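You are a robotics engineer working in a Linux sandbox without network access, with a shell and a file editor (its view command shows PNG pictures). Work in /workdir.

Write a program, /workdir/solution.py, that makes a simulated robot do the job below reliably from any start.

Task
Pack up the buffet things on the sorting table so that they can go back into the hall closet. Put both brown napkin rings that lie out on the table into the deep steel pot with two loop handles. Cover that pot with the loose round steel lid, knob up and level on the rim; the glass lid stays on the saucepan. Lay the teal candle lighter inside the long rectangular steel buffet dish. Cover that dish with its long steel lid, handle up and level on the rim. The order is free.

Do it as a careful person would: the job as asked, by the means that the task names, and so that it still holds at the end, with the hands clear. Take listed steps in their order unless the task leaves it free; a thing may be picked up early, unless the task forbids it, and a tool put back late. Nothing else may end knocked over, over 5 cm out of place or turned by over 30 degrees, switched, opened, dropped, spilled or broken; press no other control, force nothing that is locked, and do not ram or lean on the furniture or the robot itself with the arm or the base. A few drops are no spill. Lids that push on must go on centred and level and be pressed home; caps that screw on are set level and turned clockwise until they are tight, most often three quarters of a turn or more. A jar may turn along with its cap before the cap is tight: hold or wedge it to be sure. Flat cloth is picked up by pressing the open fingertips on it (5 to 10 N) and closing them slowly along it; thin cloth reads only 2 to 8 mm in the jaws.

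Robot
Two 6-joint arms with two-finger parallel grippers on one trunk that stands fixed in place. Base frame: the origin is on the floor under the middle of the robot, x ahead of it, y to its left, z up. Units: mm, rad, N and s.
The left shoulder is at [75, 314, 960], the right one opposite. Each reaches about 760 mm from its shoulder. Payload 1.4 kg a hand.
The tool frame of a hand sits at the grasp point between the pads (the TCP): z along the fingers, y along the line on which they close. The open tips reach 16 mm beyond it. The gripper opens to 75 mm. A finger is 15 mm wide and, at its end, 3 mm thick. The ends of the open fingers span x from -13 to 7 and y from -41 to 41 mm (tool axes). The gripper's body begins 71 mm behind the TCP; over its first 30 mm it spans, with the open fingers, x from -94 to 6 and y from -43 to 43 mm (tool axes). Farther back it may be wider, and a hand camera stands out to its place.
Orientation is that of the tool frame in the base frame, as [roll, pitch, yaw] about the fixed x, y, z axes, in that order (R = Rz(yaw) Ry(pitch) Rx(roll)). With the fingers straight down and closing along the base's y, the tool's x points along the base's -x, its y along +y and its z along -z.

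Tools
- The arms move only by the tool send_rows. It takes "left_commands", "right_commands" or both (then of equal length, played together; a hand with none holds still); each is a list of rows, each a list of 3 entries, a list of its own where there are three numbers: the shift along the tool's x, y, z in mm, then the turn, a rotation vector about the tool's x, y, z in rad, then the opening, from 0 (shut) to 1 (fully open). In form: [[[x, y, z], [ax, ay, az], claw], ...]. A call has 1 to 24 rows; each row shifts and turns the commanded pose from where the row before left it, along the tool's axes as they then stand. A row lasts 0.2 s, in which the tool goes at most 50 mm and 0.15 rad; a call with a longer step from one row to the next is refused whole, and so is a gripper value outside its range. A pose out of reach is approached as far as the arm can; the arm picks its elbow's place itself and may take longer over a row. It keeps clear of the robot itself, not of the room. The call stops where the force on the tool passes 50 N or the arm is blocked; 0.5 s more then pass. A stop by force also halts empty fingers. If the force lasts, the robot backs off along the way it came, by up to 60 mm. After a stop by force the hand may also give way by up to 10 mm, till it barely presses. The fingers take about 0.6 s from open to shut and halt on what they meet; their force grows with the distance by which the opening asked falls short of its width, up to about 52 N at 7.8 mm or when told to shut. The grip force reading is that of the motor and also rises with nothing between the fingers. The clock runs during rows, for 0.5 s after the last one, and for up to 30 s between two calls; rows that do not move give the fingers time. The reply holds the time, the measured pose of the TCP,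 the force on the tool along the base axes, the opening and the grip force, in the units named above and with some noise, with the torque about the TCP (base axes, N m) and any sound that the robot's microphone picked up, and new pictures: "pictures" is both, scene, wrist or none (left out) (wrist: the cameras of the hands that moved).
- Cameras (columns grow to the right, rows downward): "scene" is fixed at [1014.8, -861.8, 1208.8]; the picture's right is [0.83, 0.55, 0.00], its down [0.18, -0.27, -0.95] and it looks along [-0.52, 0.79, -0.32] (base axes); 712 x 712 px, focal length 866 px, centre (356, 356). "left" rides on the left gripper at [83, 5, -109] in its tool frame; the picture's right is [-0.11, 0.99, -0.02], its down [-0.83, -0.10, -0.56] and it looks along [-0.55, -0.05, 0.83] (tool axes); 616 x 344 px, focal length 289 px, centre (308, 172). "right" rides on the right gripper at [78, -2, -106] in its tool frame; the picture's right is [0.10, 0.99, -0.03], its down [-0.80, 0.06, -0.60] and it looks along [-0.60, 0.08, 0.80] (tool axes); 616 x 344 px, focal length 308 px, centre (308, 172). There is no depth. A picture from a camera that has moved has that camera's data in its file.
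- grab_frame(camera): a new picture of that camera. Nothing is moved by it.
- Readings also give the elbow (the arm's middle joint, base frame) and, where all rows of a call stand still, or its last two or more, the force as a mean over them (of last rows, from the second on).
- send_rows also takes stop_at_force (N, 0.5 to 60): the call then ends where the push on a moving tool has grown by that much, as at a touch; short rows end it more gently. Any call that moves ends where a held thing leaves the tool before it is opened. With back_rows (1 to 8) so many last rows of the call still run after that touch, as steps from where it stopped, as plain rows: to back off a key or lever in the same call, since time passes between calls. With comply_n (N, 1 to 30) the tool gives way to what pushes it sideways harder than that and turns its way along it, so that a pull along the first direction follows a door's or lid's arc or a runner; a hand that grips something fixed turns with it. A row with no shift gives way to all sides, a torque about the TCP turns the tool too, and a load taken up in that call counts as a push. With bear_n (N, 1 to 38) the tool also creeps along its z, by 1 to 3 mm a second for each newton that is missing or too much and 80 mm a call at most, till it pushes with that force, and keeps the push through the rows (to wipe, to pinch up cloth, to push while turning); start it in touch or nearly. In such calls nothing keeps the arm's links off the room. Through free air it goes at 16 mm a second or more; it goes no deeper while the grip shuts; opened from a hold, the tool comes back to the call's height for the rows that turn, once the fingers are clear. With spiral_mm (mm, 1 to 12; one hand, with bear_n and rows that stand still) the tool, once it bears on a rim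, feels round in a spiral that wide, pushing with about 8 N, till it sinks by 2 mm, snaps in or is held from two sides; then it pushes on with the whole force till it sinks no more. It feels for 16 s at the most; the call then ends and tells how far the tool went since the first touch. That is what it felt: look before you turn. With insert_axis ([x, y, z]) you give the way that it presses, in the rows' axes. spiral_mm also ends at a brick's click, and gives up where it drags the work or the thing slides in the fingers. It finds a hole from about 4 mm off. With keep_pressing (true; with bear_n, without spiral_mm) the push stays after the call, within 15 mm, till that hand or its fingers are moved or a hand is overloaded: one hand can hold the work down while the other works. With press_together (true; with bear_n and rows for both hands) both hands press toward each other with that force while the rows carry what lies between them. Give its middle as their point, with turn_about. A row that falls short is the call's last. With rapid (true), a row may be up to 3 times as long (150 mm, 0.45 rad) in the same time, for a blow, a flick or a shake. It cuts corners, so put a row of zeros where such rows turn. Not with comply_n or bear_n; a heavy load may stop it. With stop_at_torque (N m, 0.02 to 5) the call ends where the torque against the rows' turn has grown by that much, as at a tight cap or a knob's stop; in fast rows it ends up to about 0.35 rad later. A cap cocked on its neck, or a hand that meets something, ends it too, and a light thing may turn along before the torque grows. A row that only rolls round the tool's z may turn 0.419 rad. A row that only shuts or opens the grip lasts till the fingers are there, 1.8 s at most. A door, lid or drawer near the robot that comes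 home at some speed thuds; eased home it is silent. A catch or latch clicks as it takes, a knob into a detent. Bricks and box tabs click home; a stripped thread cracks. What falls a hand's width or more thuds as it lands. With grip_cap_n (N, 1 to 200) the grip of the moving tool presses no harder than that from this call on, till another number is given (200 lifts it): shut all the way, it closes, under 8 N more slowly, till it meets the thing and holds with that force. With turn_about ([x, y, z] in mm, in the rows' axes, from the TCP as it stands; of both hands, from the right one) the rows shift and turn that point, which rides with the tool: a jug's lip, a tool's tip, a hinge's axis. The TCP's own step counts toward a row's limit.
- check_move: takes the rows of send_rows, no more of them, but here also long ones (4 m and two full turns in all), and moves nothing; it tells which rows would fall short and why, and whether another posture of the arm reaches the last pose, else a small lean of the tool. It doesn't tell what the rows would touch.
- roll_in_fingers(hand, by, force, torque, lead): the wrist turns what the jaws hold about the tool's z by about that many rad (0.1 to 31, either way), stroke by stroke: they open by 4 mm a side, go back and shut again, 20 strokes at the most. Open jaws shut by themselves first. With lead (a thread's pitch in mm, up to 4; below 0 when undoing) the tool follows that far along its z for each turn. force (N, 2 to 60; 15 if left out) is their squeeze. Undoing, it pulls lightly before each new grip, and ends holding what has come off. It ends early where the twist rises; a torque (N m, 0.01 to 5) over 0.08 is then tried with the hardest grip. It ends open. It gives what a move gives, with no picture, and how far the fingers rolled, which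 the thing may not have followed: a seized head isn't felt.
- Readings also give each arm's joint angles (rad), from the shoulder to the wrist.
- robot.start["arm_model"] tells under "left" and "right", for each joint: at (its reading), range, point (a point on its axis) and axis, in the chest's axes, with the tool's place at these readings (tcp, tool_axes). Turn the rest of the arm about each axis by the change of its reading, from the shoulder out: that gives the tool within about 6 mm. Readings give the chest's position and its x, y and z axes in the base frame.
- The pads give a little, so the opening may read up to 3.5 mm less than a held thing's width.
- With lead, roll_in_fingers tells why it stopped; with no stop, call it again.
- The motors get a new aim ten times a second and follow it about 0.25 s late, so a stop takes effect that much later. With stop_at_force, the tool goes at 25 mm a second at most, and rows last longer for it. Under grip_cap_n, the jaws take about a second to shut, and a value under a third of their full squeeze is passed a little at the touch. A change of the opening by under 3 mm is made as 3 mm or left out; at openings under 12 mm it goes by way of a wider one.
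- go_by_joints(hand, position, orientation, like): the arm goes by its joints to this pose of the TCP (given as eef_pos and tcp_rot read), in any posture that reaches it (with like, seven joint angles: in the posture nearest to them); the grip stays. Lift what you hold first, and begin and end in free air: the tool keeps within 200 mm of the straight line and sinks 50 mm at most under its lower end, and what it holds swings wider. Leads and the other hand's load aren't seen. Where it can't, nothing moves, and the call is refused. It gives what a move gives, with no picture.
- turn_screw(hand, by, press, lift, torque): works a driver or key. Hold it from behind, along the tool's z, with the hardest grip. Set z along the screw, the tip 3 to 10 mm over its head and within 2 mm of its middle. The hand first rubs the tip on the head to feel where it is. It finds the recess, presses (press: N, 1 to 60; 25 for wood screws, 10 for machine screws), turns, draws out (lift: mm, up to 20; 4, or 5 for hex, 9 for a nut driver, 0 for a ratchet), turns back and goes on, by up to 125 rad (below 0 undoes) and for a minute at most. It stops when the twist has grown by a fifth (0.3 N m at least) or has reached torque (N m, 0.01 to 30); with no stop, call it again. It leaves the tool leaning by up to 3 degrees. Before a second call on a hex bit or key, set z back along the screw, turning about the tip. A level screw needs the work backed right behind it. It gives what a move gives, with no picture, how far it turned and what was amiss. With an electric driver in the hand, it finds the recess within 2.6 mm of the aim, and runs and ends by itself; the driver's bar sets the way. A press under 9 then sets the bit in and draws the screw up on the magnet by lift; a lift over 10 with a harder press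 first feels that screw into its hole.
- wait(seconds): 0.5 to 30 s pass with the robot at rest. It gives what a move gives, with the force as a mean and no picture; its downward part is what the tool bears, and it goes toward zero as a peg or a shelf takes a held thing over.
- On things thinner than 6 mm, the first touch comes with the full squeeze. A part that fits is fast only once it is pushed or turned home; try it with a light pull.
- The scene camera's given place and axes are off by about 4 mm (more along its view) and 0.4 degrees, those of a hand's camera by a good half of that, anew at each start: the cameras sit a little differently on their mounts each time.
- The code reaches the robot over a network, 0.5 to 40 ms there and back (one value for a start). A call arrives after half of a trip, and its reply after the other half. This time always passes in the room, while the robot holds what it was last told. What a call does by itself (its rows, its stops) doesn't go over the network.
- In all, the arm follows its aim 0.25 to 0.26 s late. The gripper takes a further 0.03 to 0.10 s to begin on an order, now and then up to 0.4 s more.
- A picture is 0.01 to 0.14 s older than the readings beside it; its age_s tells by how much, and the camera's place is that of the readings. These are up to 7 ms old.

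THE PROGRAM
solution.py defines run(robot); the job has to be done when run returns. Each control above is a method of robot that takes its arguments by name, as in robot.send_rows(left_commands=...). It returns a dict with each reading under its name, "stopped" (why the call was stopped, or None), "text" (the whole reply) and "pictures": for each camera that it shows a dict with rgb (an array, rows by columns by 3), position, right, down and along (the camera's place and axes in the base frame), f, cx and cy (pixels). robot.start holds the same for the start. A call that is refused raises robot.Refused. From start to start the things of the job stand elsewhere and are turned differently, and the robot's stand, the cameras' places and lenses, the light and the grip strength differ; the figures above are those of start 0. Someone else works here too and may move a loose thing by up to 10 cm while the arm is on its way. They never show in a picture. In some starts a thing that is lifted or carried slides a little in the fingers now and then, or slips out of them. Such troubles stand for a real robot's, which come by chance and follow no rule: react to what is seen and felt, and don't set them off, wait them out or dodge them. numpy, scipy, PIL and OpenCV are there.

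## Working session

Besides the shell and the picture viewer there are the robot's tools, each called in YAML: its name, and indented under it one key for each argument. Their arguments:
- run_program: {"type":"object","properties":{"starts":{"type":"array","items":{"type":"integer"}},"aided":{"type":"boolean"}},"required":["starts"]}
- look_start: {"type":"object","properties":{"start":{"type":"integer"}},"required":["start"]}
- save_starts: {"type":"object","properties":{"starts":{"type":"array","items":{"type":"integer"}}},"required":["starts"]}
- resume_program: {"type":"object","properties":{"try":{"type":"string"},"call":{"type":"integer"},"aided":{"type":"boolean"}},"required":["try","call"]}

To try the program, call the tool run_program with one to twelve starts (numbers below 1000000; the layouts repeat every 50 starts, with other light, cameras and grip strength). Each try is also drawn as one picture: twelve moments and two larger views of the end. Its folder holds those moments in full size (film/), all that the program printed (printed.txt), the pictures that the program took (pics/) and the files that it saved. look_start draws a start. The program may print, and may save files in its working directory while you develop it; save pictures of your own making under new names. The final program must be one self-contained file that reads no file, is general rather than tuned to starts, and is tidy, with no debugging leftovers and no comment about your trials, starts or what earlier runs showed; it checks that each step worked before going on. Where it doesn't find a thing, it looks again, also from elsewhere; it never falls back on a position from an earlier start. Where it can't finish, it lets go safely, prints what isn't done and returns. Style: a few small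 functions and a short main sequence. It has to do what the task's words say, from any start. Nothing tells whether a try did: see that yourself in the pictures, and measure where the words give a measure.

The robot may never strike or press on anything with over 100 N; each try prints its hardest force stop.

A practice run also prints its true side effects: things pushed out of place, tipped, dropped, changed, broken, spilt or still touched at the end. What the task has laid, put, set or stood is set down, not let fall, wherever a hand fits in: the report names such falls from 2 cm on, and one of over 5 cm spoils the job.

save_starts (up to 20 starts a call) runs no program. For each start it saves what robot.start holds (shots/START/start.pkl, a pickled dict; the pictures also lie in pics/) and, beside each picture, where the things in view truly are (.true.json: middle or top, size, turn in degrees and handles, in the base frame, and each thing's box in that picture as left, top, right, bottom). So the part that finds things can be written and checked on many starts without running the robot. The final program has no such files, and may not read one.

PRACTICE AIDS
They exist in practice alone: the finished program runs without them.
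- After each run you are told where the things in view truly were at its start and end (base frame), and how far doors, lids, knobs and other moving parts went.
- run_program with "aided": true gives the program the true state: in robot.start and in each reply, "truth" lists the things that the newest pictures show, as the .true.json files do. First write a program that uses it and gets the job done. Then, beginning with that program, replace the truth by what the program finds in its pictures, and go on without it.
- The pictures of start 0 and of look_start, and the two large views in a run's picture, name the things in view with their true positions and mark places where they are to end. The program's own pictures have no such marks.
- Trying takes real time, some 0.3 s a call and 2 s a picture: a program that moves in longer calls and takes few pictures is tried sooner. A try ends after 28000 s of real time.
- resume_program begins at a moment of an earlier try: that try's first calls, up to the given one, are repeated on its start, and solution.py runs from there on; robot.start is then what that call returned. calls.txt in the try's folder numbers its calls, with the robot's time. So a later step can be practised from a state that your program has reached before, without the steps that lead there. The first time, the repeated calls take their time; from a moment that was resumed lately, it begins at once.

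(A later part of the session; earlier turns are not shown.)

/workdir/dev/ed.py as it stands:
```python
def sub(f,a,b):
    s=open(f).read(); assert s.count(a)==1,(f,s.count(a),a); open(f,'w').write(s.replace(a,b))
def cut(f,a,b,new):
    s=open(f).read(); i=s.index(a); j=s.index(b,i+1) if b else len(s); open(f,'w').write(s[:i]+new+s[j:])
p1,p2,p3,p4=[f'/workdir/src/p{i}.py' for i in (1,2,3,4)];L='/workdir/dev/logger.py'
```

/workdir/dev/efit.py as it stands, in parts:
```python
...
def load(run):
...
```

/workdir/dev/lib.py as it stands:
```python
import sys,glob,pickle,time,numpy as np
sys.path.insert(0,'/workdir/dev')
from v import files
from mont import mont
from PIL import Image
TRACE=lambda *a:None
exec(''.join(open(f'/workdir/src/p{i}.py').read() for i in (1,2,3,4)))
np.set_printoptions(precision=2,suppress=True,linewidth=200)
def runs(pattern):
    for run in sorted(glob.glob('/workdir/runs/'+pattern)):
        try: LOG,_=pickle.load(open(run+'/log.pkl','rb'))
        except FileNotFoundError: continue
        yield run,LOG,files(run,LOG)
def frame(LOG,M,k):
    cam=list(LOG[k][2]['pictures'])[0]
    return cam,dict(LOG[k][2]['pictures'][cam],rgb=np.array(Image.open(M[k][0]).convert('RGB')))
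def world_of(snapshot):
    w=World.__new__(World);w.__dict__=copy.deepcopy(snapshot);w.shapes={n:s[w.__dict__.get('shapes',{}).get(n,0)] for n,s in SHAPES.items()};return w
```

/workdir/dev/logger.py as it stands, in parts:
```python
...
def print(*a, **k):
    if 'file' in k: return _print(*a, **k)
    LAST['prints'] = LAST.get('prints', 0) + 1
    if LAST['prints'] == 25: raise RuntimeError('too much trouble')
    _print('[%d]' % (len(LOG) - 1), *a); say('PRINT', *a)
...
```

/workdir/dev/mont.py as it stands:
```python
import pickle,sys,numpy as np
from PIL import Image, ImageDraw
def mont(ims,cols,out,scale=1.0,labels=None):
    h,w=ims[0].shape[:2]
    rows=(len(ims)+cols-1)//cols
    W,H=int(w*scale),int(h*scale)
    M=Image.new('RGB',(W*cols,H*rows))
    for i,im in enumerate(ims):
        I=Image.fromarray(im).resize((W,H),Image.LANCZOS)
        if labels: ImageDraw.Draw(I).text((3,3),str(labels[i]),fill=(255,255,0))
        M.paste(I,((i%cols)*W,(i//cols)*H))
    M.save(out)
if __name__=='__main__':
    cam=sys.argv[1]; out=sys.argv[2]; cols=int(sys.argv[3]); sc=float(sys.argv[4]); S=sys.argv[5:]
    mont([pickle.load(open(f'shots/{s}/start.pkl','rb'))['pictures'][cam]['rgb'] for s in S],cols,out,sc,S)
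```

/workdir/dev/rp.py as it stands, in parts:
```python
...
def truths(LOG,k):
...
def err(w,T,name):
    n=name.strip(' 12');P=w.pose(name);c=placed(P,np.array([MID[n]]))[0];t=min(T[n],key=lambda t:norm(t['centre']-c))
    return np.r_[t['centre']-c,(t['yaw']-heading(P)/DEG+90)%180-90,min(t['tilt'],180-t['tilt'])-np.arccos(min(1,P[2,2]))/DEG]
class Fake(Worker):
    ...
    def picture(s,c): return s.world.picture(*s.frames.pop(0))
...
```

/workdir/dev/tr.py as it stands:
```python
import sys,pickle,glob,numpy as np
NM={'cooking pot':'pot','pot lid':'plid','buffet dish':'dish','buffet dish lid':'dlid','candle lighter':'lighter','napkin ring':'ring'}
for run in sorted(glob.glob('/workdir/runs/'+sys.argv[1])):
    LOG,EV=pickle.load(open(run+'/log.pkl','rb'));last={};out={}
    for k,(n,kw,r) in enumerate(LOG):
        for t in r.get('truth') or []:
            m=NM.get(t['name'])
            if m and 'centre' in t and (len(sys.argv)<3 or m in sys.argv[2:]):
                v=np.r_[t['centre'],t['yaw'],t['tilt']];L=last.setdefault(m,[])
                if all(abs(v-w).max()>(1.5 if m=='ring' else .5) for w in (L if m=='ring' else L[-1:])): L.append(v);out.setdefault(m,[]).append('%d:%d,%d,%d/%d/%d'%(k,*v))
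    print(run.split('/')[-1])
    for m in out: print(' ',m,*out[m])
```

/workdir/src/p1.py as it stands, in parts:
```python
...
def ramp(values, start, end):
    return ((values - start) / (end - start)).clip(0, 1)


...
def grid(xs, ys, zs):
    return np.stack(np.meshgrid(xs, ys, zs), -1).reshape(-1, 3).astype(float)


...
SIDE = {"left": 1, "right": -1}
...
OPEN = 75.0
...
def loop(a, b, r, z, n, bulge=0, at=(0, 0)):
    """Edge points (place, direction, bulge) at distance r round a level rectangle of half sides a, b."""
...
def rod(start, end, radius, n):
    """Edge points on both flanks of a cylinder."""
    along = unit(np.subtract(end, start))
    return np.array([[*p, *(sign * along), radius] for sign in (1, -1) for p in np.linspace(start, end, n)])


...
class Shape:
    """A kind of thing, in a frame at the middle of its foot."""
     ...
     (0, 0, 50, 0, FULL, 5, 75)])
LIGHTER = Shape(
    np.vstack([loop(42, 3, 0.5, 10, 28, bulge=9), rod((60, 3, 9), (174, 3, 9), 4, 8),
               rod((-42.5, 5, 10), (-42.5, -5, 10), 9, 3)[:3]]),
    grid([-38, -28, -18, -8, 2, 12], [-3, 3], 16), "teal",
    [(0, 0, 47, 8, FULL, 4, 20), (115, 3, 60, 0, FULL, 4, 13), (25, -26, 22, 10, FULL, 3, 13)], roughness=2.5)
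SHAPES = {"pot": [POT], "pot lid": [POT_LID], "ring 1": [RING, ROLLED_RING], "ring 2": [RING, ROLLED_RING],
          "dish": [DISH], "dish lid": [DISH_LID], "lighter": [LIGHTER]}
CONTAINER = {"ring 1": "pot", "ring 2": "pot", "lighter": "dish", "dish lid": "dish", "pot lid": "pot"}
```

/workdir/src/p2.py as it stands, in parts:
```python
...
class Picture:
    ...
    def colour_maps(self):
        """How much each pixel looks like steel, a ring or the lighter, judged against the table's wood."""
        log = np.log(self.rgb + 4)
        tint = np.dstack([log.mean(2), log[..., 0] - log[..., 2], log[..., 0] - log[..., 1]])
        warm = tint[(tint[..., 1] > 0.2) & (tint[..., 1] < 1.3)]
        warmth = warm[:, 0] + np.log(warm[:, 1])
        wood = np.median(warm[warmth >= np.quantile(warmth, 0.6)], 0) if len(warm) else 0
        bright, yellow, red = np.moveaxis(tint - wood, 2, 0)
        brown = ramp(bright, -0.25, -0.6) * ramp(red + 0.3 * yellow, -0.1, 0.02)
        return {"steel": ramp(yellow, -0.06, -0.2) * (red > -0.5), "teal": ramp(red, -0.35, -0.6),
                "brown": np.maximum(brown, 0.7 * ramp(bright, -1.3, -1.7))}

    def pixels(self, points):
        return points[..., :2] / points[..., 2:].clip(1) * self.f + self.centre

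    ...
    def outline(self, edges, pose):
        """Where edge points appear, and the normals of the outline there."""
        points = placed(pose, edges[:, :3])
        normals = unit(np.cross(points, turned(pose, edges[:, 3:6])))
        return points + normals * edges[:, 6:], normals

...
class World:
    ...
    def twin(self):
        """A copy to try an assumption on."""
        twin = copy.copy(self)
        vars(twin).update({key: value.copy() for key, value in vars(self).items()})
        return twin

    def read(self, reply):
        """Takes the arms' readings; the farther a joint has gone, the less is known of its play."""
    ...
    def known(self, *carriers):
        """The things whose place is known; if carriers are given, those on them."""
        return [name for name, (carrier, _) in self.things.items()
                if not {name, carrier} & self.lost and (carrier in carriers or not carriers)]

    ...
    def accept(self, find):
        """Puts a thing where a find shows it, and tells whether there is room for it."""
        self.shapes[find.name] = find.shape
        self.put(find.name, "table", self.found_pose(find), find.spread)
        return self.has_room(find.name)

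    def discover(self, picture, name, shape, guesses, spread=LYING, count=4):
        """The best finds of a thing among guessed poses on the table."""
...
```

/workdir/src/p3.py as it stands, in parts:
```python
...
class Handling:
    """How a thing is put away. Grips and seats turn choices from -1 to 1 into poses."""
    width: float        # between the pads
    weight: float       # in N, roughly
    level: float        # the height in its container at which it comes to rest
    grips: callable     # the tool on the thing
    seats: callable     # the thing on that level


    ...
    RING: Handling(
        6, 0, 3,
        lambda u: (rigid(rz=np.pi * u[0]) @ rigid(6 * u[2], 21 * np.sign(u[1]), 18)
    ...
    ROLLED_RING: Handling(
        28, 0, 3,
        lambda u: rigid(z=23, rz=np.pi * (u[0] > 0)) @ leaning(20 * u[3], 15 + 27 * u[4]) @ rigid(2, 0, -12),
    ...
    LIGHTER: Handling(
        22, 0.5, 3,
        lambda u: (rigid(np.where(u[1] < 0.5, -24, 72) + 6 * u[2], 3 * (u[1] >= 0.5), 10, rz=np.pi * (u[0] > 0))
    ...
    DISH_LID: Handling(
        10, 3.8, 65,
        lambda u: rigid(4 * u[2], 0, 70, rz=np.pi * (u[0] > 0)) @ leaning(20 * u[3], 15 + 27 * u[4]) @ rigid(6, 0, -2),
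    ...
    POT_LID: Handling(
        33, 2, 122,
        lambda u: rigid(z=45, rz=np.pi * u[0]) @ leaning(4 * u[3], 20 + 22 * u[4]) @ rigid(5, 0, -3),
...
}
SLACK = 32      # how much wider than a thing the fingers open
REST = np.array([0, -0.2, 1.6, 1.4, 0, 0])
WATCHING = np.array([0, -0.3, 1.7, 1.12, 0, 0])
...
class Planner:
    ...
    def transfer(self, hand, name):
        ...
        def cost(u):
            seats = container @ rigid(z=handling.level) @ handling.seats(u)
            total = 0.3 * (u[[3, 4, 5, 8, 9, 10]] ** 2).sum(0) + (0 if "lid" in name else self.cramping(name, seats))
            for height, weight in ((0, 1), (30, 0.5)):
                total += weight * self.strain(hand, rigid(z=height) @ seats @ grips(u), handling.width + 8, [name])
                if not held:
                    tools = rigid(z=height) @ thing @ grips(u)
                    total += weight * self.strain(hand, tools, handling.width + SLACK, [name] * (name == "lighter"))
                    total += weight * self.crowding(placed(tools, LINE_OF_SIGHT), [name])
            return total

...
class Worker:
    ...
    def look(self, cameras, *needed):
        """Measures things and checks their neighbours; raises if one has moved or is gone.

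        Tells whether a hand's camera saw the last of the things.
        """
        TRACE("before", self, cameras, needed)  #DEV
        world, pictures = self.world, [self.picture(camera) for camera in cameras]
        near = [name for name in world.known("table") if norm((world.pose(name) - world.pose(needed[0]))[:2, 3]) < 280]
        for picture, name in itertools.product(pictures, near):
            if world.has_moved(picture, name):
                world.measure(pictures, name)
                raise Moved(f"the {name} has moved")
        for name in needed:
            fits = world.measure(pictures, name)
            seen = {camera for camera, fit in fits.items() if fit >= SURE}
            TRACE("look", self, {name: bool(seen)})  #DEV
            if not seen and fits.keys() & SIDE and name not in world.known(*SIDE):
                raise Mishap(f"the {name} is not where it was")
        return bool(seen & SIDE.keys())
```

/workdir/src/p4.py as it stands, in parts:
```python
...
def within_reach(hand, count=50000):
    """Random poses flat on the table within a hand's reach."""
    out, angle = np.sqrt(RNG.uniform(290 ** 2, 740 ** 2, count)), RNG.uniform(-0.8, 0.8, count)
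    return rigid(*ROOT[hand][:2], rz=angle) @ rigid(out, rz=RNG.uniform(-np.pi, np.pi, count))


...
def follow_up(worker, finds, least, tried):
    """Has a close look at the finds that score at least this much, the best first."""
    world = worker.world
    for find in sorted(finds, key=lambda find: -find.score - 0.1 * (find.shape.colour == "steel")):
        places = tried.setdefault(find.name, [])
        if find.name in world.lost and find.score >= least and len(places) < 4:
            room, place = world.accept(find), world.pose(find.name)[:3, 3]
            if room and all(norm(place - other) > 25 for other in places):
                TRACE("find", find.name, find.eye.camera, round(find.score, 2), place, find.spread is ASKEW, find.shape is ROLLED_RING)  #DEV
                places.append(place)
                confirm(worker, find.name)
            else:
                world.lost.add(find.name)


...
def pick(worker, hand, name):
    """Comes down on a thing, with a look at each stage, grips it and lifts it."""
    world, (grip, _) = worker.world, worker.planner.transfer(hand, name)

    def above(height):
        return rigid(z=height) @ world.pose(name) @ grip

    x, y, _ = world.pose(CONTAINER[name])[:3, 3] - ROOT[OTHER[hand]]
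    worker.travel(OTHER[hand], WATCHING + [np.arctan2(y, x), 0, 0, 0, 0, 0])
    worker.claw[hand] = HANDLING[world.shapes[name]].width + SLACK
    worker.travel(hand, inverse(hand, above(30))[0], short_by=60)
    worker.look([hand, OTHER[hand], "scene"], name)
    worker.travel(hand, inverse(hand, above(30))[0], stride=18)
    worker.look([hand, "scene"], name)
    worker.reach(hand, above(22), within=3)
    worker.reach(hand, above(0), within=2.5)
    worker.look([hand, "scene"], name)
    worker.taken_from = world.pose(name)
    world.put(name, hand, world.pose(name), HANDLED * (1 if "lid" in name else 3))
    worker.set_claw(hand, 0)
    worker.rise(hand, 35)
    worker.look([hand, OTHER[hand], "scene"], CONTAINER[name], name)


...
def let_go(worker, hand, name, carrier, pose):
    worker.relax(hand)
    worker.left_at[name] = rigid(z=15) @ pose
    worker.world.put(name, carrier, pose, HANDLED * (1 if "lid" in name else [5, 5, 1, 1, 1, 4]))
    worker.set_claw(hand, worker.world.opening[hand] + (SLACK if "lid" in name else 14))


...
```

View /workdir/dev/m1.png

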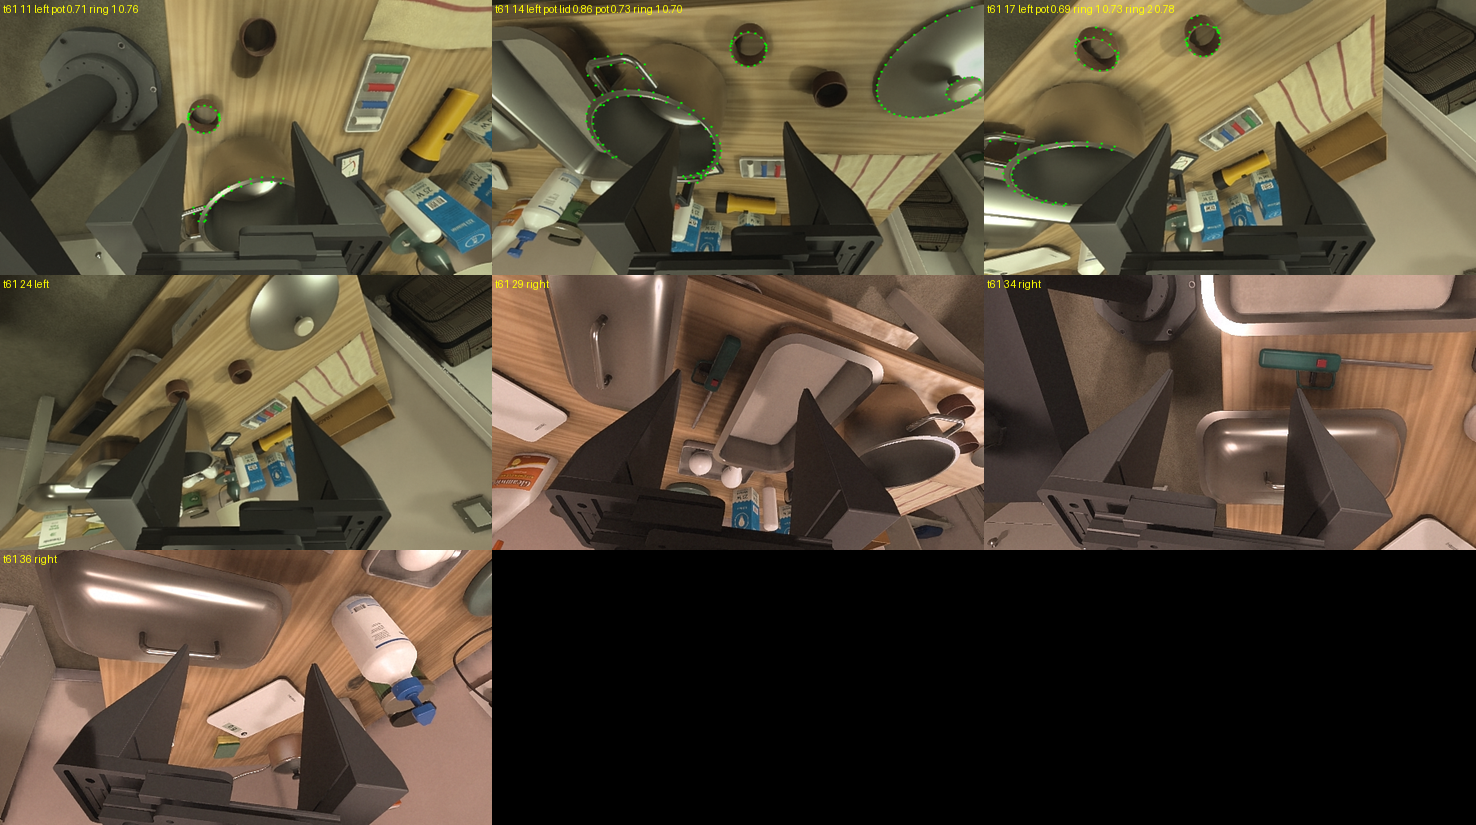

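```bash
cd /workdir/dev && cat > fb.py <<'E'
"""find benchmark: fb.py 'glob' name..."""
from lib import *
from rp import truths,err
names=sys.argv[2:];ims=[];lab=[]
for run,LOG,M in runs(sys.argv[1]):
    S=[s for s in pickle.load(open(run+'/story.pkl','rb')) if s[0]=='look']
    end=min([s[1] for s in S if len(s[2])==3]+[100,len(LOG)]);R={n:([],[]) for n in names};scenes=0;last=0
    for k in range(1,end):
        if LOG[k][0]=='send_rows': last=k;continue
        cam,d=frame(LOG,M,k);scenes+=cam=='scene'
        if cam=='scene' and scenes>1: continue
        w=world_of(next(s for s in S+[(0,999,0,0,S[-1][4])] if s[1]>=k)[4]);w.lost=set(SHAPES);w.read(LOG[last][2]);P=w.picture(cam,d);T=truths(LOG,0)
        for n in names:
            good,bad=[0],[(0,None)]
            for h in ([cam] if cam in SIDE else SIDE):
                for f in w.discover(P,n,SHAPES[n][0],within_reach(h)):
                    t=w.twin();t.accept(f);e=err(t,T,n)
                    if norm(e[:2])<45 and ('ring' in n or 'pot' in n or abs(e[3])<15): good.append(f.score)
                    else: bad.append((f.score,f))
            R[n][0].append(max(good));s,f=max(bad,key=lambda b:b[0]);R[n][1].append(s)
            if s>.46:
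                im=d['rgb'].copy()
                for u in P.pixels(P.outline(f.shape.edges,f.seeming)[0]): cv2.circle(im,tuple(np.int32(u.clip(-999,999))),1,(255,0,255),-1)
                ims.append((s,cv2.resize(im,(616,344)),'%s %d %s %.2f'%(run[-2:],k,n,s)))
    for n in names: print(run[-11:],n,'true',np.sort(R[n][0])[::-1][:6],'false',np.sort(R[n][1])[::-1][:3])
ims=sorted(ims,key=lambda i:-i[0])[:9]
if ims: mont([i[1] for i in ims],3,'/workdir/dev/m2.png',.8,[i[2] for i in ims])
E
export OMP_NUM_THREADS=1; python fb.py '010*' lighter > /tmp/a.txt & sleep 3; python - <<'E'
from ed import *
cut(p1,'LIGHTER = Shape(','    [(0, 0, 47','''LIGHTER = Shape(
    np.vstack([loop(41, 3.5, 0.5, 9, 28, bulge=8.5), rod((60, 3.5, 8.5), (174, 3.5, 8.5), 3.5, 8),
               rod((-41.5, 5, 9), (-41.5, -5, 9), 8.5, 3)[:3], rod((12, -36, 9), (38, -36, 9), 1.8, 4)]),
    grid([-42, -30, -18, -6, 6, 16, 42], [-3, 3], 16), "teal",
''')
sub(p2,'ramp(red, -0.35, -0.6)','ramp(red, -0.17, -0.4) * (red < 0.45 * yellow)')
E
python fb.py '010*' lighter > /tmp/b.txt; wait; cat /tmp/a.txt /tmp/b.txt
```

```text
010_start55 lighter true [0.76 0.76 0.56 0.52 0.47 0.44] false [0.6  0.45 0.43]
010_start57 lighter true [0.71 0.65 0.62 0.46 0.   0.  ] false [0.45 0.42 0.42]
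010_start61 lighter true [0.75 0.61 0.53 0.4  0.   0.  ] false [0.61 0.5  0.48]
010_start63 lighter true [0.75 0.64 0.36 0.   0.   0.  ] false [0.47 0.45 0.45]
010_start64 lighter true [0.75 0.71 0.63 0.53 0.53 0.  ] false [0.46 0.45 0.43]
010_start66 lighter true [0.71 0.67 0.64 0.5  0.   0.  ] false [0.55 0.48 0.47]
010_start55 lighter true [0.78 0.72 0.55 0.52 0.   0.  ] false [0.44 0.   0.  ]
010_start57 lighter true [0.78 0.74 0.65 0.53 0.   0.  ] false [0.4 0.  0. ]
010_start61 lighter true [0.78 0.77 0.66 0.64 0.59 0.58] false [0.51 0.48 0.47]
010_start63 lighter true [0.82 0.7  0.66 0.61 0.49 0.  ] false [0.49 0.41 0.4 ]
010_start64 lighter true [0.79 0.73 0.65 0.55 0.5  0.  ] false [0.43 0.   0.  ]
010_start66 lighter true [0.77 0.67 0.65 0.   0.   0.  ] false [0.55 0.46 0.44]
```

```bash
cd /workdir/dev && export OMP_NUM_THREADS=1; python fb.py '010*' pot "pot lid" "ring 1" > /tmp/a.txt && cp m2.png m3.png & cd /workdir/dev; OMP_NUM_THREADS=1 python fb.py '010*' dish "dish lid" > /tmp/b.txt; cp m2.png m1.png; wait; sort -k2,3 -s /tmp/a.txt /tmp/b.txt | cut -c10-
```

```text
55 dish lid true [0.66 0.61 0.49 0.   0.   0.  ] false [0.54 0.48 0.43]
57 dish lid true [0.68 0.55 0.54 0.39 0.   0.  ] false [0.45 0.39 0.  ]
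61 dish lid true [0.66 0.53 0.49 0.48 0.36 0.  ] false [0.45 0.43 0.39]
63 dish lid true [0.66 0.64 0.62 0.53 0.37 0.  ] false [0.45 0.44 0.41]
64 dish lid true [0.66 0.52 0.   0.   0.   0.  ] false [0.54 0.49 0.41]
66 dish lid true [0.67 0.62 0.   0.   0.   0.  ] false [0.5  0.45 0.42]
55 dish true [0.69 0.6  0.6  0.51 0.47 0.47] false [0.47 0.   0.  ]
57 dish true [0.52 0.51 0.47 0.45 0.   0.  ] false [0 0 0]
61 dish true [0.63 0.48 0.46 0.45 0.4  0.  ] false [0 0 0]
63 dish true [0.62 0.6  0.58 0.54 0.51 0.51] false [0 0 0]
64 dish true [0.66 0.64 0.58 0.57 0.52 0.43] false [0 0 0]
66 dish true [0.63 0.6  0.5  0.46 0.41 0.  ] false [0 0 0]
55 pot lid true [0.75 0.72 0.57 0.49 0.   0.  ] false [0.37 0.   0.  ]
57 pot lid true [0.8  0.76 0.75 0.71 0.5  0.  ] false [0 0 0]
61 pot lid true [0.78 0.77 0.7  0.69 0.68 0.68] false [0 0 0]
63 pot lid true [0.77 0.71 0.71 0.51 0.   0.  ] false [0 0 0]
64 pot lid true [0.81 0.75 0.69 0.68 0.53 0.5 ] false [0 0 0]
66 pot lid true [0.8  0.72 0.72 0.62 0.61 0.47] false [0.39 0.   0.  ]
55 pot true [0.63 0.62 0.57 0.44 0.42 0.41] false [0 0 0]
57 pot true [0.61 0.61 0.59 0.56 0.56 0.5 ] false [0 0 0]
61 pot true [0.58 0.57 0.56 0.52 0.51 0.51] false [0 0 0]
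63 pot true [0.58 0.57 0.55 0.55 0.53 0.46] false [0 0 0]
64 pot true [0.63 0.57 0.54 0.5  0.5  0.5 ] false [0 0 0]
66 pot true [0.64 0.6  0.57 0.57 0.51 0.5 ] false [0 0 0]
55 ring 1 true [0.65 0.62 0.62 0.6  0.59 0.55] false [0.53 0.51 0.  ]
57 ring 1 true [0.67 0.66 0.66 0.61 0.59 0.58] false [0 0 0]
61 ring 1 true [0.71 0.7  0.7  0.68 0.66 0.66] false [0 0 0]
63 ring 1 true [0.65 0.6  0.6  0.59 0.55 0.54] false [0.37 0.   0.  ]
64 ring 1 true [0.67 0.65 0.64 0.6  0.6  0.57] false [0 0 0]
66 ring 1 true [0.71 0.65 0.65 0.64 0.6  0.57] false [0 0 0]
```

```bash
cd /workdir/dev && python -c "
from PIL import Image
a,b=Image.open('m1.png'),Image.open('m3.png');c=Image.new('RGB',(a.width,a.height+b.height));c.paste(a,(0,0));c.paste(b,(0,a.height));c.save('m2.png')"
```

```text
(no output)
```

View /workdir/dev/m2.png

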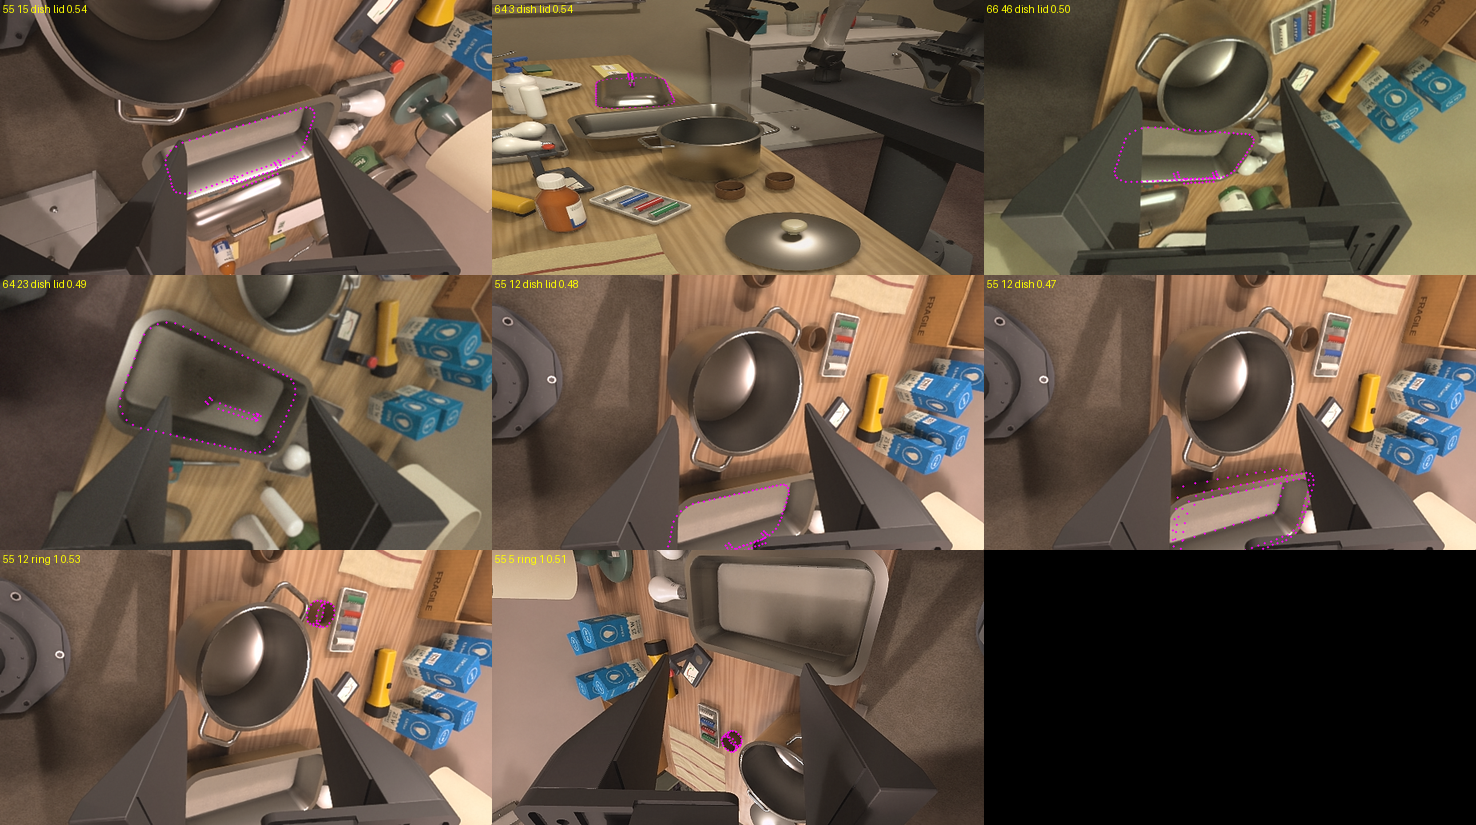

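```bash
cd /workdir && cat > /tmp/e3.py <<'E'
import sys; sys.path.insert(0,'/workdir/dev')
from ed import *
sub(p4,'''    """Has a close look at the finds that score at least this much, the best first."""
    world = worker.world
    for find in sorted(finds, key=lambda find: -find.score - 0.1 * (find.shape.colour == "steel")):
        places = tried.setdefault(find.name, [])
        if find.name in world.lost and find.score >= least and len(places) < 4:
''','''    """Has a close look at the finds that are worth it, the best first; containers are hard to mistake."""
    world = worker.world

    def worth(find):
        return find.score + 0.1 * (find.name in CONTAINER.values())

    for find in sorted(finds, key=worth, reverse=True):
        places = tried.setdefault(find.name, [])
        if find.name in world.lost and worth(find) >= least and len(places) < 4:
''')
sub(p3,'''    width: float        # between the pads
''','''    width: float        # between the pads
    opening: float      # of the fingers as they come down
''')
sub(p3,'        6, 0, 3,','        6, 38, 0, 3,')
sub(p3,'        28, 0, 3,','        28, 54, 0, 3,')
sub(p3,'        22, 0.5, 3,','        22, 42, 0.5, 3,')
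sub(p3,'        10, 3.8, 65,','        10, 42, 3.8, 65,')
sub(p3,'        33, 2, 122,','        33, 65, 2, 122,')
sub(p3,'SLACK = 32      # how much wider than a thing the fingers open\n','')
sub(p3,'handling.width + SLACK','handling.opening')
sub(p4,'HANDLING[world.shapes[name]].width + SLACK','HANDLING[world.shapes[name]].opening')
sub(p4,'(SLACK if "lid" in name else 14)','(32 if "lid" in name else 14)')
sub(p3,'''            if not seen and fits.keys() & SIDE and name not in world.known(*SIDE):
''','''            if fits.keys() & SIDE and max(fits.values()) < self.bar[name] and name not in world.known(*SIDE):
                self.bar[name] -= 0.05 * (len(self.left_at) + any(claw < OPEN for claw in self.claw.values()) > 0)
''')
E
python /tmp/e3.py; cd dev; python tr.py '010_start5[57]' pot | cut -c1-700; grep -h "placed" ../runs/010*/trace.txt | grep lid | awk '{print}' | cut -c1-80 | grep -v "\-[01]\.[0-9 ]\]"; grep -h "transfer\|route" ../runs/010*/trace.txt | awk '$NF>12' | cut -c1-60 | head -60 | paste - - - -
```

```text
010_start55
  pot 0:515,176,861/64/0 282:517,177,861/65/0 283:519,179,861/65/0 284:519,180,861/65/0 314:520,180,861/65/0 315:519,180,861/65/0 329:524,183,861/64/0
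010_start57
  pot 0:531,96,857/1/0 373:533,97,857/0/0
[174 289s] placed dish lid [   3.4 -310.4    0.2] tilt 0.2 yaw -173.1
[210 339s] placed dish lid [-4.2 -1.8 65.4] tilt 0.3 yaw 179.8
[246 384s] placed dish lid [ 0.8 -0.5 65.2] tilt 0.8 yaw -179.5
[293 448s] placed pot lid [ -4.1  -0.  120.3] tilt 1.9 yaw -2.3
[297 456s] placed dish lid [-0.7 -1.8 65.6] tilt 0.2 yaw -180.0
[301 464s] placed pot lid [ -5.6  -0.2 119.9] tilt 1.8 yaw -2.3
[338 513s] placed pot lid [ -4.1   0.8 120.1] tilt 1.7 yaw 10.7
[337 585s] placed dish lid [ 0.4 -0.1 64.8] tilt 0.6 yaw -0.0
[383 653s] placed pot lid [ -3.3   1.4 121.3] tilt 2.1 yaw 134.8
[387 662s] placed dish lid [ 0.3 -0.1 64.6] tilt 0.8 yaw -0.0
[391 672s] placed pot lid [ -3.6   1.8 121.1] tilt 2.0 yaw 134.8
[270 489s] placed dish lid [-2.6  1.1 64.9] tilt 0.9 yaw 0.4
[278 508s] placed pot lid [ -29.2 -379.4    0.1] tilt 0.0 yaw 77.0
[316 564s] placed pot lid [  0.    0.5 122.4] tilt 0.4 yaw 67.7
[320 573s] placed dish lid [-2.3  1.5 64.9] tilt 0.3 yaw 1.1
[324 583s] placed pot lid [ -0.2   0.2 122.4] tilt 0.6 yaw 67.7
[214 391s] placed dish lid [ 0.6  0.3 64.1] tilt 0.6 yaw 0.5
[222 408s] placed pot lid [ 76.5 380.8   0.4] tilt 0.1 yaw -17.2
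[260 463s] placed pot lid [ -0.5   0.5 123.2] tilt 0.8 yaw -87.2
[264 471s] placed dish lid [ 1.1  1.  64.8] tilt 0.3 yaw 0.7
[268 478s] placed pot lid [ -0.7   0.6 123.5] tilt 0.8 yaw -87.2
[207 351s] placed dish lid [ 0.3  1.  64.5] tilt 0.0 yaw 0.7
[214 367s] placed pot lid [ -25.6 -299.1    0.2] tilt 0.0 yaw -27.9
[252 419s] placed pot lid [ -0.7  -0.  122. ] tilt 2.1 yaw -29.9
[256 429s] placed dish lid [ 0.4  0.8 64.6] tilt 0.6 yaw 0.2
[260 438s] placed pot lid [ -0.5   0.7 121.5] tilt 2.1 yaw -29.9
[348 573s] placed dish lid [ 0.2  0.1 65.1] tilt 0.5 yaw -0.2
[398 654s] placed pot lid [ -0.    1.8 121.3] tilt 2.8 yaw 177.5
[402 664s] placed dish lid [ 0.5  0.2 64.9] tilt 0.8 yaw -0.1
[406 674s] placed pot lid [  0.    2.3 121.6] tilt 3.0 yaw 177.5
[443 722s] placed pot lid [  0.4  -1.  122. ] tilt 0.4 yaw -176.2
[89 158s] transfer ring 2 12.8	[153 278s] transfer lighter 34.2	[171 310s] transfer lighter 31.9	[190 346s] transfer lighter 29.6
[208 376s] transfer lighter 28.4	[226 407s] transfer lighter 27.6	[245 436s] transfer lighter 30.5	[263 465s] transfer lighter 29.4
[282 502s] transfer lighter 29.6	[188 362s] transfer lighter 32.3	[137 266s] transfer lighter 13.0	
```

```bash
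cd /workdir && grep -n "self.bar\|SLACK\|def worth\|handling.opening" src/*.py; sed -n '/^class Worker/,/def send/p;/def look/,$p' src/p3.py; sed -n '/^def pick/,$p' src/p4.py
```

```text
src/p3.py:115:                    total += weight * self.strain(hand, tools, handling.opening, [name] * (name == "lighter"))
src/p3.py:277:            if fits.keys() & SIDE and max(fits.values()) < self.bar[name] and name not in world.known(*SIDE):
src/p3.py:278:                self.bar[name] -= 0.05 * (len(self.left_at) + any(claw < OPEN for claw in self.claw.values()) > 0)
src/p4.py:75:    def worth(find):
class Worker:
    """Moves the hands and takes pictures, and keeps the world's state in step with them."""
    FRICTION = np.array([0.22, 0.55, 0.35, 0.28, 0.35, 0.32]) * DEG

    def __init__(self, robot):
        self.robot, self.world = robot, World()
        self.world.read(robot.start)
        self.planner = Planner(self.world)
        self.aim, self.claw = dict(self.world.joints), dict.fromkeys(SIDE, OPEN)
        self.lead, self.lift = dict.fromkeys(SIDE, 0), dict.fromkeys(SIDE, 0)
        self.open_views = {hand: self.world.picture(hand, robot.start["pictures"][hand]) for hand in SIDE}
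        self.taken_from, self.left_at, self.surveys = None, {}, 0

    def send(self, hand, aims):
    def look(self, cameras, *needed):
        """Measures things and checks their neighbours; raises if one has moved or is gone.

        Tells whether a hand's camera saw the last of the things.
        """
        TRACE("before", self, cameras, needed)  #DEV
        world, pictures = self.world, [self.picture(camera) for camera in cameras]
        near = [name for name in world.known("table") if norm((world.pose(name) - world.pose(needed[0]))[:2, 3]) < 280]
        for picture, name in itertools.product(pictures, near):
            if world.has_moved(picture, name):
                world.measure(pictures, name)
                raise Moved(f"the {name} has moved")
        for name in needed:
            fits = world.measure(pictures, name)
            seen = {camera for camera, fit in fits.items() if fit >= SURE}
            TRACE("look", self, {name: bool(seen)})  #DEV
            if fits.keys() & SIDE and max(fits.values()) < self.bar[name] and name not in world.known(*SIDE):
                self.bar[name] -= 0.05 * (len(self.left_at) + any(claw < OPEN for claw in self.claw.values()) > 0)
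                raise Mishap(f"the {name} is not where it was")
        return bool(seen & SIDE.keys())
def pick(worker, hand, name):
    """Comes down on a thing, with a look at each stage, grips it and lifts it."""
    world, (grip, _) = worker.world, worker.planner.transfer(hand, name)

    def above(height):
        return rigid(z=height) @ world.pose(name) @ grip

    x, y, _ = world.pose(CONTAINER[name])[:3, 3] - ROOT[OTHER[hand]]
    worker.travel(OTHER[hand], WATCHING + [np.arctan2(y, x), 0, 0, 0, 0, 0])
    worker.claw[hand] = HANDLING[world.shapes[name]].opening
    worker.travel(hand, inverse(hand, above(30))[0], short_by=60)
    worker.look([hand, OTHER[hand], "scene"], name)
    worker.travel(hand, inverse(hand, above(30))[0], stride=18)
    worker.look([hand, "scene"], name)
    worker.reach(hand, above(22), within=3)
    worker.reach(hand, above(0), within=2.5)
    worker.look([hand, "scene"], name)
    worker.taken_from = world.pose(name)
    world.put(name, hand, world.pose(name), HANDLED * (1 if "lid" in name else 3))
    worker.set_claw(hand, 0)
    worker.rise(hand, 35)
    worker.look([hand, OTHER[hand], "scene"], CONTAINER[name], name)


def centre_pot_lid(worker, hand, above):
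    """Dips one side of the lid's skirt into the pot, slides it up to the wall and levels the lid."""
    rim = rigid(*worker.world.pose("pot")[:3, 3], rz=worker.world.posture(hand)[0]) @ rigid(0, 80, 122)

    def tipped(aside, height, tilt):
        return rim @ rigid(0, aside, height, rx=-tilt * DEG) @ inv(rim) @ above(-4)

    worker.reach(hand, tipped(-4, 12, 6), within=3)
    worker.reach(hand, tipped(-4, -2, 6))
    worker.reach(hand, tipped(3, -3, 6), stride=3)
    worker.reach(hand, tipped(4, -3, 0), stride=5)


def let_go(worker, hand, name, carrier, pose):
    worker.relax(hand)
    worker.left_at[name] = rigid(z=15) @ pose
    worker.world.put(name, carrier, pose, HANDLED * (1 if "lid" in name else [5, 5, 1, 1, 1, 4]))
    worker.set_claw(hand, worker.world.opening[hand] + (32 if "lid" in name else 14))


def put_down(worker, hand, name):
    """Carries the held thing over its container, looks at both and sets it down."""
    world, container, cameras = worker.world, CONTAINER[name], [hand, OTHER[hand], "scene"]
    level = HANDLING[world.shapes[name]].level

    def above(height):
        return rigid(z=level + height) @ world.pose(container) @ seat @ inv(world.pose(name)) @ world.pose(hand)

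    _, seat = worker.planner.transfer(hand, name)
    depth = world.shapes[container].edges[0, 2] - level - seat[2, 3]
    worker.travel(hand, inverse(hand, above(22))[0], stride=25, short_by=max(depth, 30))
    worker.look(cameras, container, name)
    _, seat = worker.planner.transfer(hand, name)
    worker.travel(hand, inverse(hand, above(22))[0], stride=12)
    if "lid" in name:
        worker.look(cameras, container, name)
    if name == "pot lid":
        centre_pot_lid(worker, hand, above)
    else:
        worker.reach(hand, above(12), within=2.5 if "lid" in name else 6)
        worker.reach(hand, above(-2))
    let_go(worker, hand, name, container, world.pose(container) @ rigid(*seat[:2, 3], level, rz=heading(seat)))


def withdraw(worker, hand):
    """Sets a held thing back where it was taken from, and takes the hand clear."""
    world = worker.world
    for name in world.known(hand):
        tool = worker.taken_from @ inv(world.pose(name)) @ world.pose(hand)
        worker.travel(hand, inverse(hand, rigid(z=25) @ tool)[0], stride=20)
        worker.reach(hand, rigid(z=-2) @ tool, within=4)
        let_go(worker, hand, name, "table", worker.taken_from)
    if world.pose(hand)[2, 3] < world.pose("table")[2, 3] + 190:
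        worker.rise(hand, 35)
    worker.travel(hand, REST)
    worker.set_claw(hand, OPEN)


def clear_hands(worker):
    for hand in SIDE:
        for _ in range(3):
            try:
                if worker.claw[hand] < OPEN:
                    withdraw(worker, hand)
                worker.travel(hand, REST)
                break
            except (Mishap, worker.robot.Refused) as trouble:
                print(f"Drawing back: {trouble}")


def put_away(worker, name):
    """Gets a thing into or onto its container and checks it there; tells whether that worked."""
    world, container, placings = worker.world, CONTAINER[name], 0
    for _ in range(ATTEMPTS):
        try:
            if name not in world.known(*SIDE):
                locate(worker, name)
                if is_in_place(world, name, tilt=(2.8 if placings < 3 else 4) * DEG):
                    world.put(name, container, world.pose(name), HANDLED)
                    return True
                pick(worker, "left" if (world.pose(name) + world.pose(container))[1, 3] > 0 else "right", name)
            put_down(worker, world.things[name][0], name)
            placings += 1
        except Moved as news:
            print(f"{name}: {news}")
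            if name in world.known(*SIDE):
                continue
        except (Mishap, worker.robot.Refused) as trouble:
            print(f"{name}: {trouble}")
        clear_hands(worker)
    return False


def get_ready(worker):
    """Lifts the hands and finds the things."""
    try:
        for hand in SIDE:
            worker.follow(hand, [inverse(hand, rigid(-30, 0, 120) @ worker.world.pose(hand))[0], REST], 36)
        while worker.world.lost and worker.surveys < 3:
            survey(worker)
    except (Mishap, worker.robot.Refused) as trouble:
        print(f"Looking round: {trouble}")


def run(robot):
    worker = Worker(robot)
    get_ready(worker)
    undone = [name for name in JOB if not put_away(worker, name)]
    undone += [name for name in JOB[-2:] if name not in undone and not put_away(worker, name)]
    clear_hands(worker)
    print("Not done: " + ", ".join(undone) if undone else "All packed.")
```

```bash
cd /workdir && awk -F'[[ ]' '$2>=268 && $2<=301' runs/010_start55/trace.txt | grep -v "chk\|route" | cut -c1-190; python dev/tr.py '010_start55' plid dlid | cut -c1-1200
```

```text
[268 412s] sent left [574.0, 501.6, 899.8] lag [1.4 3.2 4.1] [ 0.2 -0.5  0.3 -0.7  0.3  0.1] F [-8.3, -3.4, -3.0] open 31.9 
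[268 412s]   miss [1.8 0.4 4.8] [-0.  -0.5  0.1 -0.3  0.   0.1] of 35
[271 412s]    measure pot {'right': 0.6, 'scene': 0.6} [1.19, 1.18, 1.17, 1.12, 1.12, 1.09] [4.7, 1.9]
[271 412s] LOOK pot True  true-est [-0.7 -1.9 -2.2] yaw -2.0 tilt 0/0.2
[271 412s]    measure pot lid {'right': 0.56, 'scene': 0.73, 'left': 0.83} [2.1, 2.11, 2.11, 2.04, 2.06, 2.1] [1.6, 0.2, 1.6]
[271 412s] LOOK pot lid True  true-est [  3.9 -12.6  -0.2] yaw 9.1 tilt 1/1.6
[271 412s] transfer pot lid 0.1
[272 418s] sent left [528.9, 213.0, 1011.9] lag [ 3.9 -1.1  4.8] [-0.2 -0.6  0.3 -1.4  0.6  0.5] F [-6.4, 2.5, -3.6] open 31.9 
[272 418s]   miss [ 2.2  0.9 -0.9] [ 0.1  0.2 -0.1 -0.3  0.1 -0.4] of 354
[275 418s]    measure pot {'left': 0.57, 'right': 0.6, 'scene': 0.6} [1.76, 1.74, 1.76, 1.63, 1.67, 1.69] [3.2, 1.3, 2.3]
[275 418s] LOOK pot True  true-est [-1.  -2.4 -2.1] yaw -1.7 tilt 0/0.2
[275 418s]    measure pot lid {'left': 0.78, 'right': 0.7, 'scene': 0.63} [2.1] [0.7, 0.9, 0.8]
[275 418s] LOOK pot lid True  true-est [ 0.8 -1.5 -1.5] yaw 8.6 tilt 0/0.7
[275 418s] transfer pot lid 0.0
[276 422s] sent left [521.0, 168.3, 994.0] lag [ 2.3  0.  16.7] [-0.  -1.7 -0.4 -0.5  0.3  0.3] F [10.2, -2.9, 2.1] open 31.9 
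[276 422s]   miss [-1.2 -0.3 -6.8] [-0.2 -0.1  1.7 -0.9  0.3  0.2] of 52
[279 422s]    measure pot {'scene': 0.48, 'right': 0.59} [1.05, 1.04, 1.06, 0.99, 0.99, 1.02] [0.1, 0.3]
[279 422s] LOOK pot True  true-est [-1.3 -2.1 -2.2] yaw -1.5 tilt 0/0.2
[279 422s]    measure pot lid {'right': 0.68, 'scene': 0.61, 'left': 0.72} [1.92, 1.99, 1.97, 1.89, 1.99] [2.8, 1.3, 0.3]
[279 422s] LOOK pot lid True  true-est [ 0.1 -1.6 -1.9] yaw 8.5 tilt 1/1.2
[280 425s] sent left [521.1, 171.8, 998.3] lag [ 1.8  0.4 14.5] [ 0.2 -1.7  0.1 -0.8 -0.2  0.1] F [1.7, -1.0, -2.6] open 31.9 
[280 425s]   miss [0.9 1.9 3.3] [ 0.4 -0.1 -0.5  0.2 -0.5 -0.6] of 35
[281 427s] sent left [519.6, 168.6, 981.0] lag [ 2.1 -1.2 14.1] [-0.1 -1.7  0.  -0.8  0.2  0.6] F [7.2, -0.5, 0.8] open 31.9 
[281 427s]   miss [-0.4 -1.1  0. ] [-0.3 -0.   0.  -0.   0.5  0.3] of 17
[282 428s] sent left [521.3, 176.1, 980.7] lag [ 3.5  1.9 11.5] [ 0.4 -1.2 -0.2 -0.7 -0.4 -0.1] F [6.5, -2.7, 0.9] open 31.9 
[282 428s]   miss [-0.6 -0.5  0.7] [ 0.  -0.2  0.2 -0.1 -0.3 -0.1] of 8
[283 431s] sent left [521.1, 170.9, 976.2] lag [2.8 1.1 9. ] [-0.2 -1.2  0.2 -0.9  1.4  0.5] F [6.9, -1.9, 1.6] open 31.9 
[283 431s]   miss [ 0.4 -1.3  4.1] [ 0.1 -0.3 -0.4  0.2 -0.7  0.1] of 35
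[284 432s] sent left [520.2, 170.8, 975.6] lag [0.9 0.1 0.6] [-0.   0.2 -0.4  0.1  0.2  0.1] F [4.0, 0.2, 0.9] open 31.9 
[285 434s] sent left [520.1, 170.5, 975.4] lag [1.  0.4 0.8] [ 0.   0.1 -0.3  0.1  0.2  0. ] F [-0.3, 0.1, -0.5] open 63.8 
[286 436s] sent left [521.8, 171.8, 1011.1] lag [-0.1 -1.1 -2.4] [-0.2 -0.1  0.7 -0.5  0.3  0.2] F [-9.3, 2.4, -4.5] open 63.8 
[286 436s]   miss [ 1.1  1.6 -0.1] [ 0.2  0.7 -1.3  0.8 -0.1 -0.2] of 35
[287 439s] sent left [308.1, 297.8, 1078.7] lag [-4.1 -1.4 -1.2] [-0.3 -0.9  0.9  0.   0.1  0.6] F [2.4, -1.8, 1.1] open 63.8 
[287 439s]   miss [ 0.4  1.7 -1.2] [ 0.3 -0.2  0.5 -0.5 -0.1 -0.8] of 265
[288 440s] sent left [307.3, 298.7, 1078.4] lag [-3.3 -2.3 -0.9] [-0.5 -0.9  1.  -0.2  0.   0.6] F [0.2, -0.4, 0.7] open 74.8 
[289 443s] sent right [286.4, -303.2, 1076.6] lag [-0.2 -1.4 -1.1] [-0.4  0.3  0.   0.1  0.2  0.3] F [0.4, -0.8, 1.5] open 74.6 
[289 443s]   miss [ 0.8 -0.1 -3.5] [ 0.6  0.6  0.3 -0.1 -1.2 -1.2] of 298
[290 445s] sent right [284.2, -301.2, 1079.6] lag [ 0.1 -1.7  0.8] [-0.5 -0.  -0.2  0.1  0.1  0.3] F [-2.6, 2.6, -3.7] open 74.6 
[290 445s]   miss [-1.4  1.8 -0.3] [ 0.  -0.4  0.4 -0.1  0.7  0.7] of 13
[291 448s] sent left [427.3, 187.9, 1098.9] lag [ 3.  -2.9  0.8] [-0.4  0.3 -0.3 -0.6  0.   0.7] F [-4.8, 0.5, -3.0] open 74.8 
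[291 448s]   miss [-1.3 -3.3 -1.8] [-0.5 -0.1  0.6 -0.2  0.   0.5] of 394
[293 448s] better scene pot 0.45 0.52 False
[293 448s]    measure pot lid {'left': 0.83, 'scene': 0.65} [1.47] [5.5, 5.2]
[293 448s] LOOK pot lid True  true-est [ 1.9 -3.9 -1.1] yaw 8.8 tilt 2/1.9
[293 448s] placed pot lid [ -4.1  -0.  120.3] tilt 1.9 yaw -2.3
[294 452s] sent left [306.0, 298.5, 1079.9] lag [-3.6  0.5  0.1] [-0.2 -0.8  0.6  0.1  0.7  0.6] F [2.9, 0.3, 1.4] open 74.8 
[294 452s]   miss [-0.6  2.5  0.1] [ 0.4 -0.  -0.   0.2  0.2 -0.6] of 392
[295 456s] sent right [462.8, -44.3, 1024.8] lag [ 4.4  1.8 -0.6] [ 0.   0.6 -0.6 -0.5 -0.3 -0.3] F [-5.1, -3.6, -3.3] open 74.6 
[295 456s]   miss [ 0.1 -3.1 -2.8] [-0.2  0.1  0.2  0.3 -0.2 -0.1] of 442
[297 456s] better right dish 0.49 0.5 False
[297 456s] better scene dish 0.64 0.67 False
[297 456s]    measure dish lid {'scene': 0.73, 'right': 0.64} [1.26, 1.35] [1.5, 6.3]
[297 456s] LOOK dish lid True  true-est [-4.4 -1.  -3.1] yaw -1.1 tilt 0/0.2
[297 456s] placed dish lid [-0.7 -1.8 65.6] tilt 0.2 yaw -180.0
[298 461s] sent right [293.1, -302.3, 1083.7] lag [-4.5 -1.6 -0.9] [-0.7 -0.7  0.7  0.3  0.6  0.8] F [3.1, 1.3, 2.5] open 74.6 
[298 461s]   miss [6.  0.7 3.1] [ 0.2  0.3 -0.8 -0.8 -0.2 -0.3] of 407
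[299 464s] sent left [408.2, 212.3, 1110.7] lag [ 1.6 -2.6 -0.4] [-0.3 -0.   0.4 -0.7 -0.1  0.8] F [-4.8, 1.1, -5.3] open 74.8 
[299 464s]   miss [ 0.1 -1.9  0.4] [-0.3  0.3 -0.5  0.4  0.   0.3] of 332
[301 464s] better scene pot 0.45 0.51 False
[301 464s]    measure pot lid {'left': 0.83, 'scene': 0.68} [1.5] [0.8, 1.1]
[301 464s] LOOK pot lid True  true-est [ 1.4 -5.8 -0.4] yaw 8.7 tilt 2/1.8
[301 464s] placed pot lid [ -5.6  -0.2 119.9] tilt 1.8 yaw -2.3
[301 464s] transfer pot lid 0.5
010_start55
  plid 0:564,491,826/91/0 267:564,493,826/91/0 268:563,493,865/91/1 272:523,219,982/67/0 276:516,177,964/72/1 280:517,175,968/72/6 281:518,175,952/73/6 282:519,179,952/72/6 283:520,178,948/72/1 284:519,178,948/72/1 285:519,179,947/72/2 314:520,179,947/72/2 315:519,180,984/72/2 322:520,181,964/86/0 326:520,177,968/85/6 327:518,178,953/85/6 328:520,183,954/85/6 329:524,182,948/85/3 330:524,181,948/85/3 331:524,181,947/85/2
  dlid 0:592,-401,838/-174/0 188:592,-401,873/-174/0 192:601,-140,927/179/2 196:592,-90,922/179/0 200:591,-90,913/179/1 201:592,-94,906/178/1 202:589,-95,904/179/0 203:589,-95,903/179/0 223:589,-93,903/179/0 224:597,-92,937/179/0 228:586,-111,952/179/1 232:593,-95,924/179/0 236:592,-90,916/180/1 237:592,-93,903/179/0 238:591,-93,903/179/0
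```

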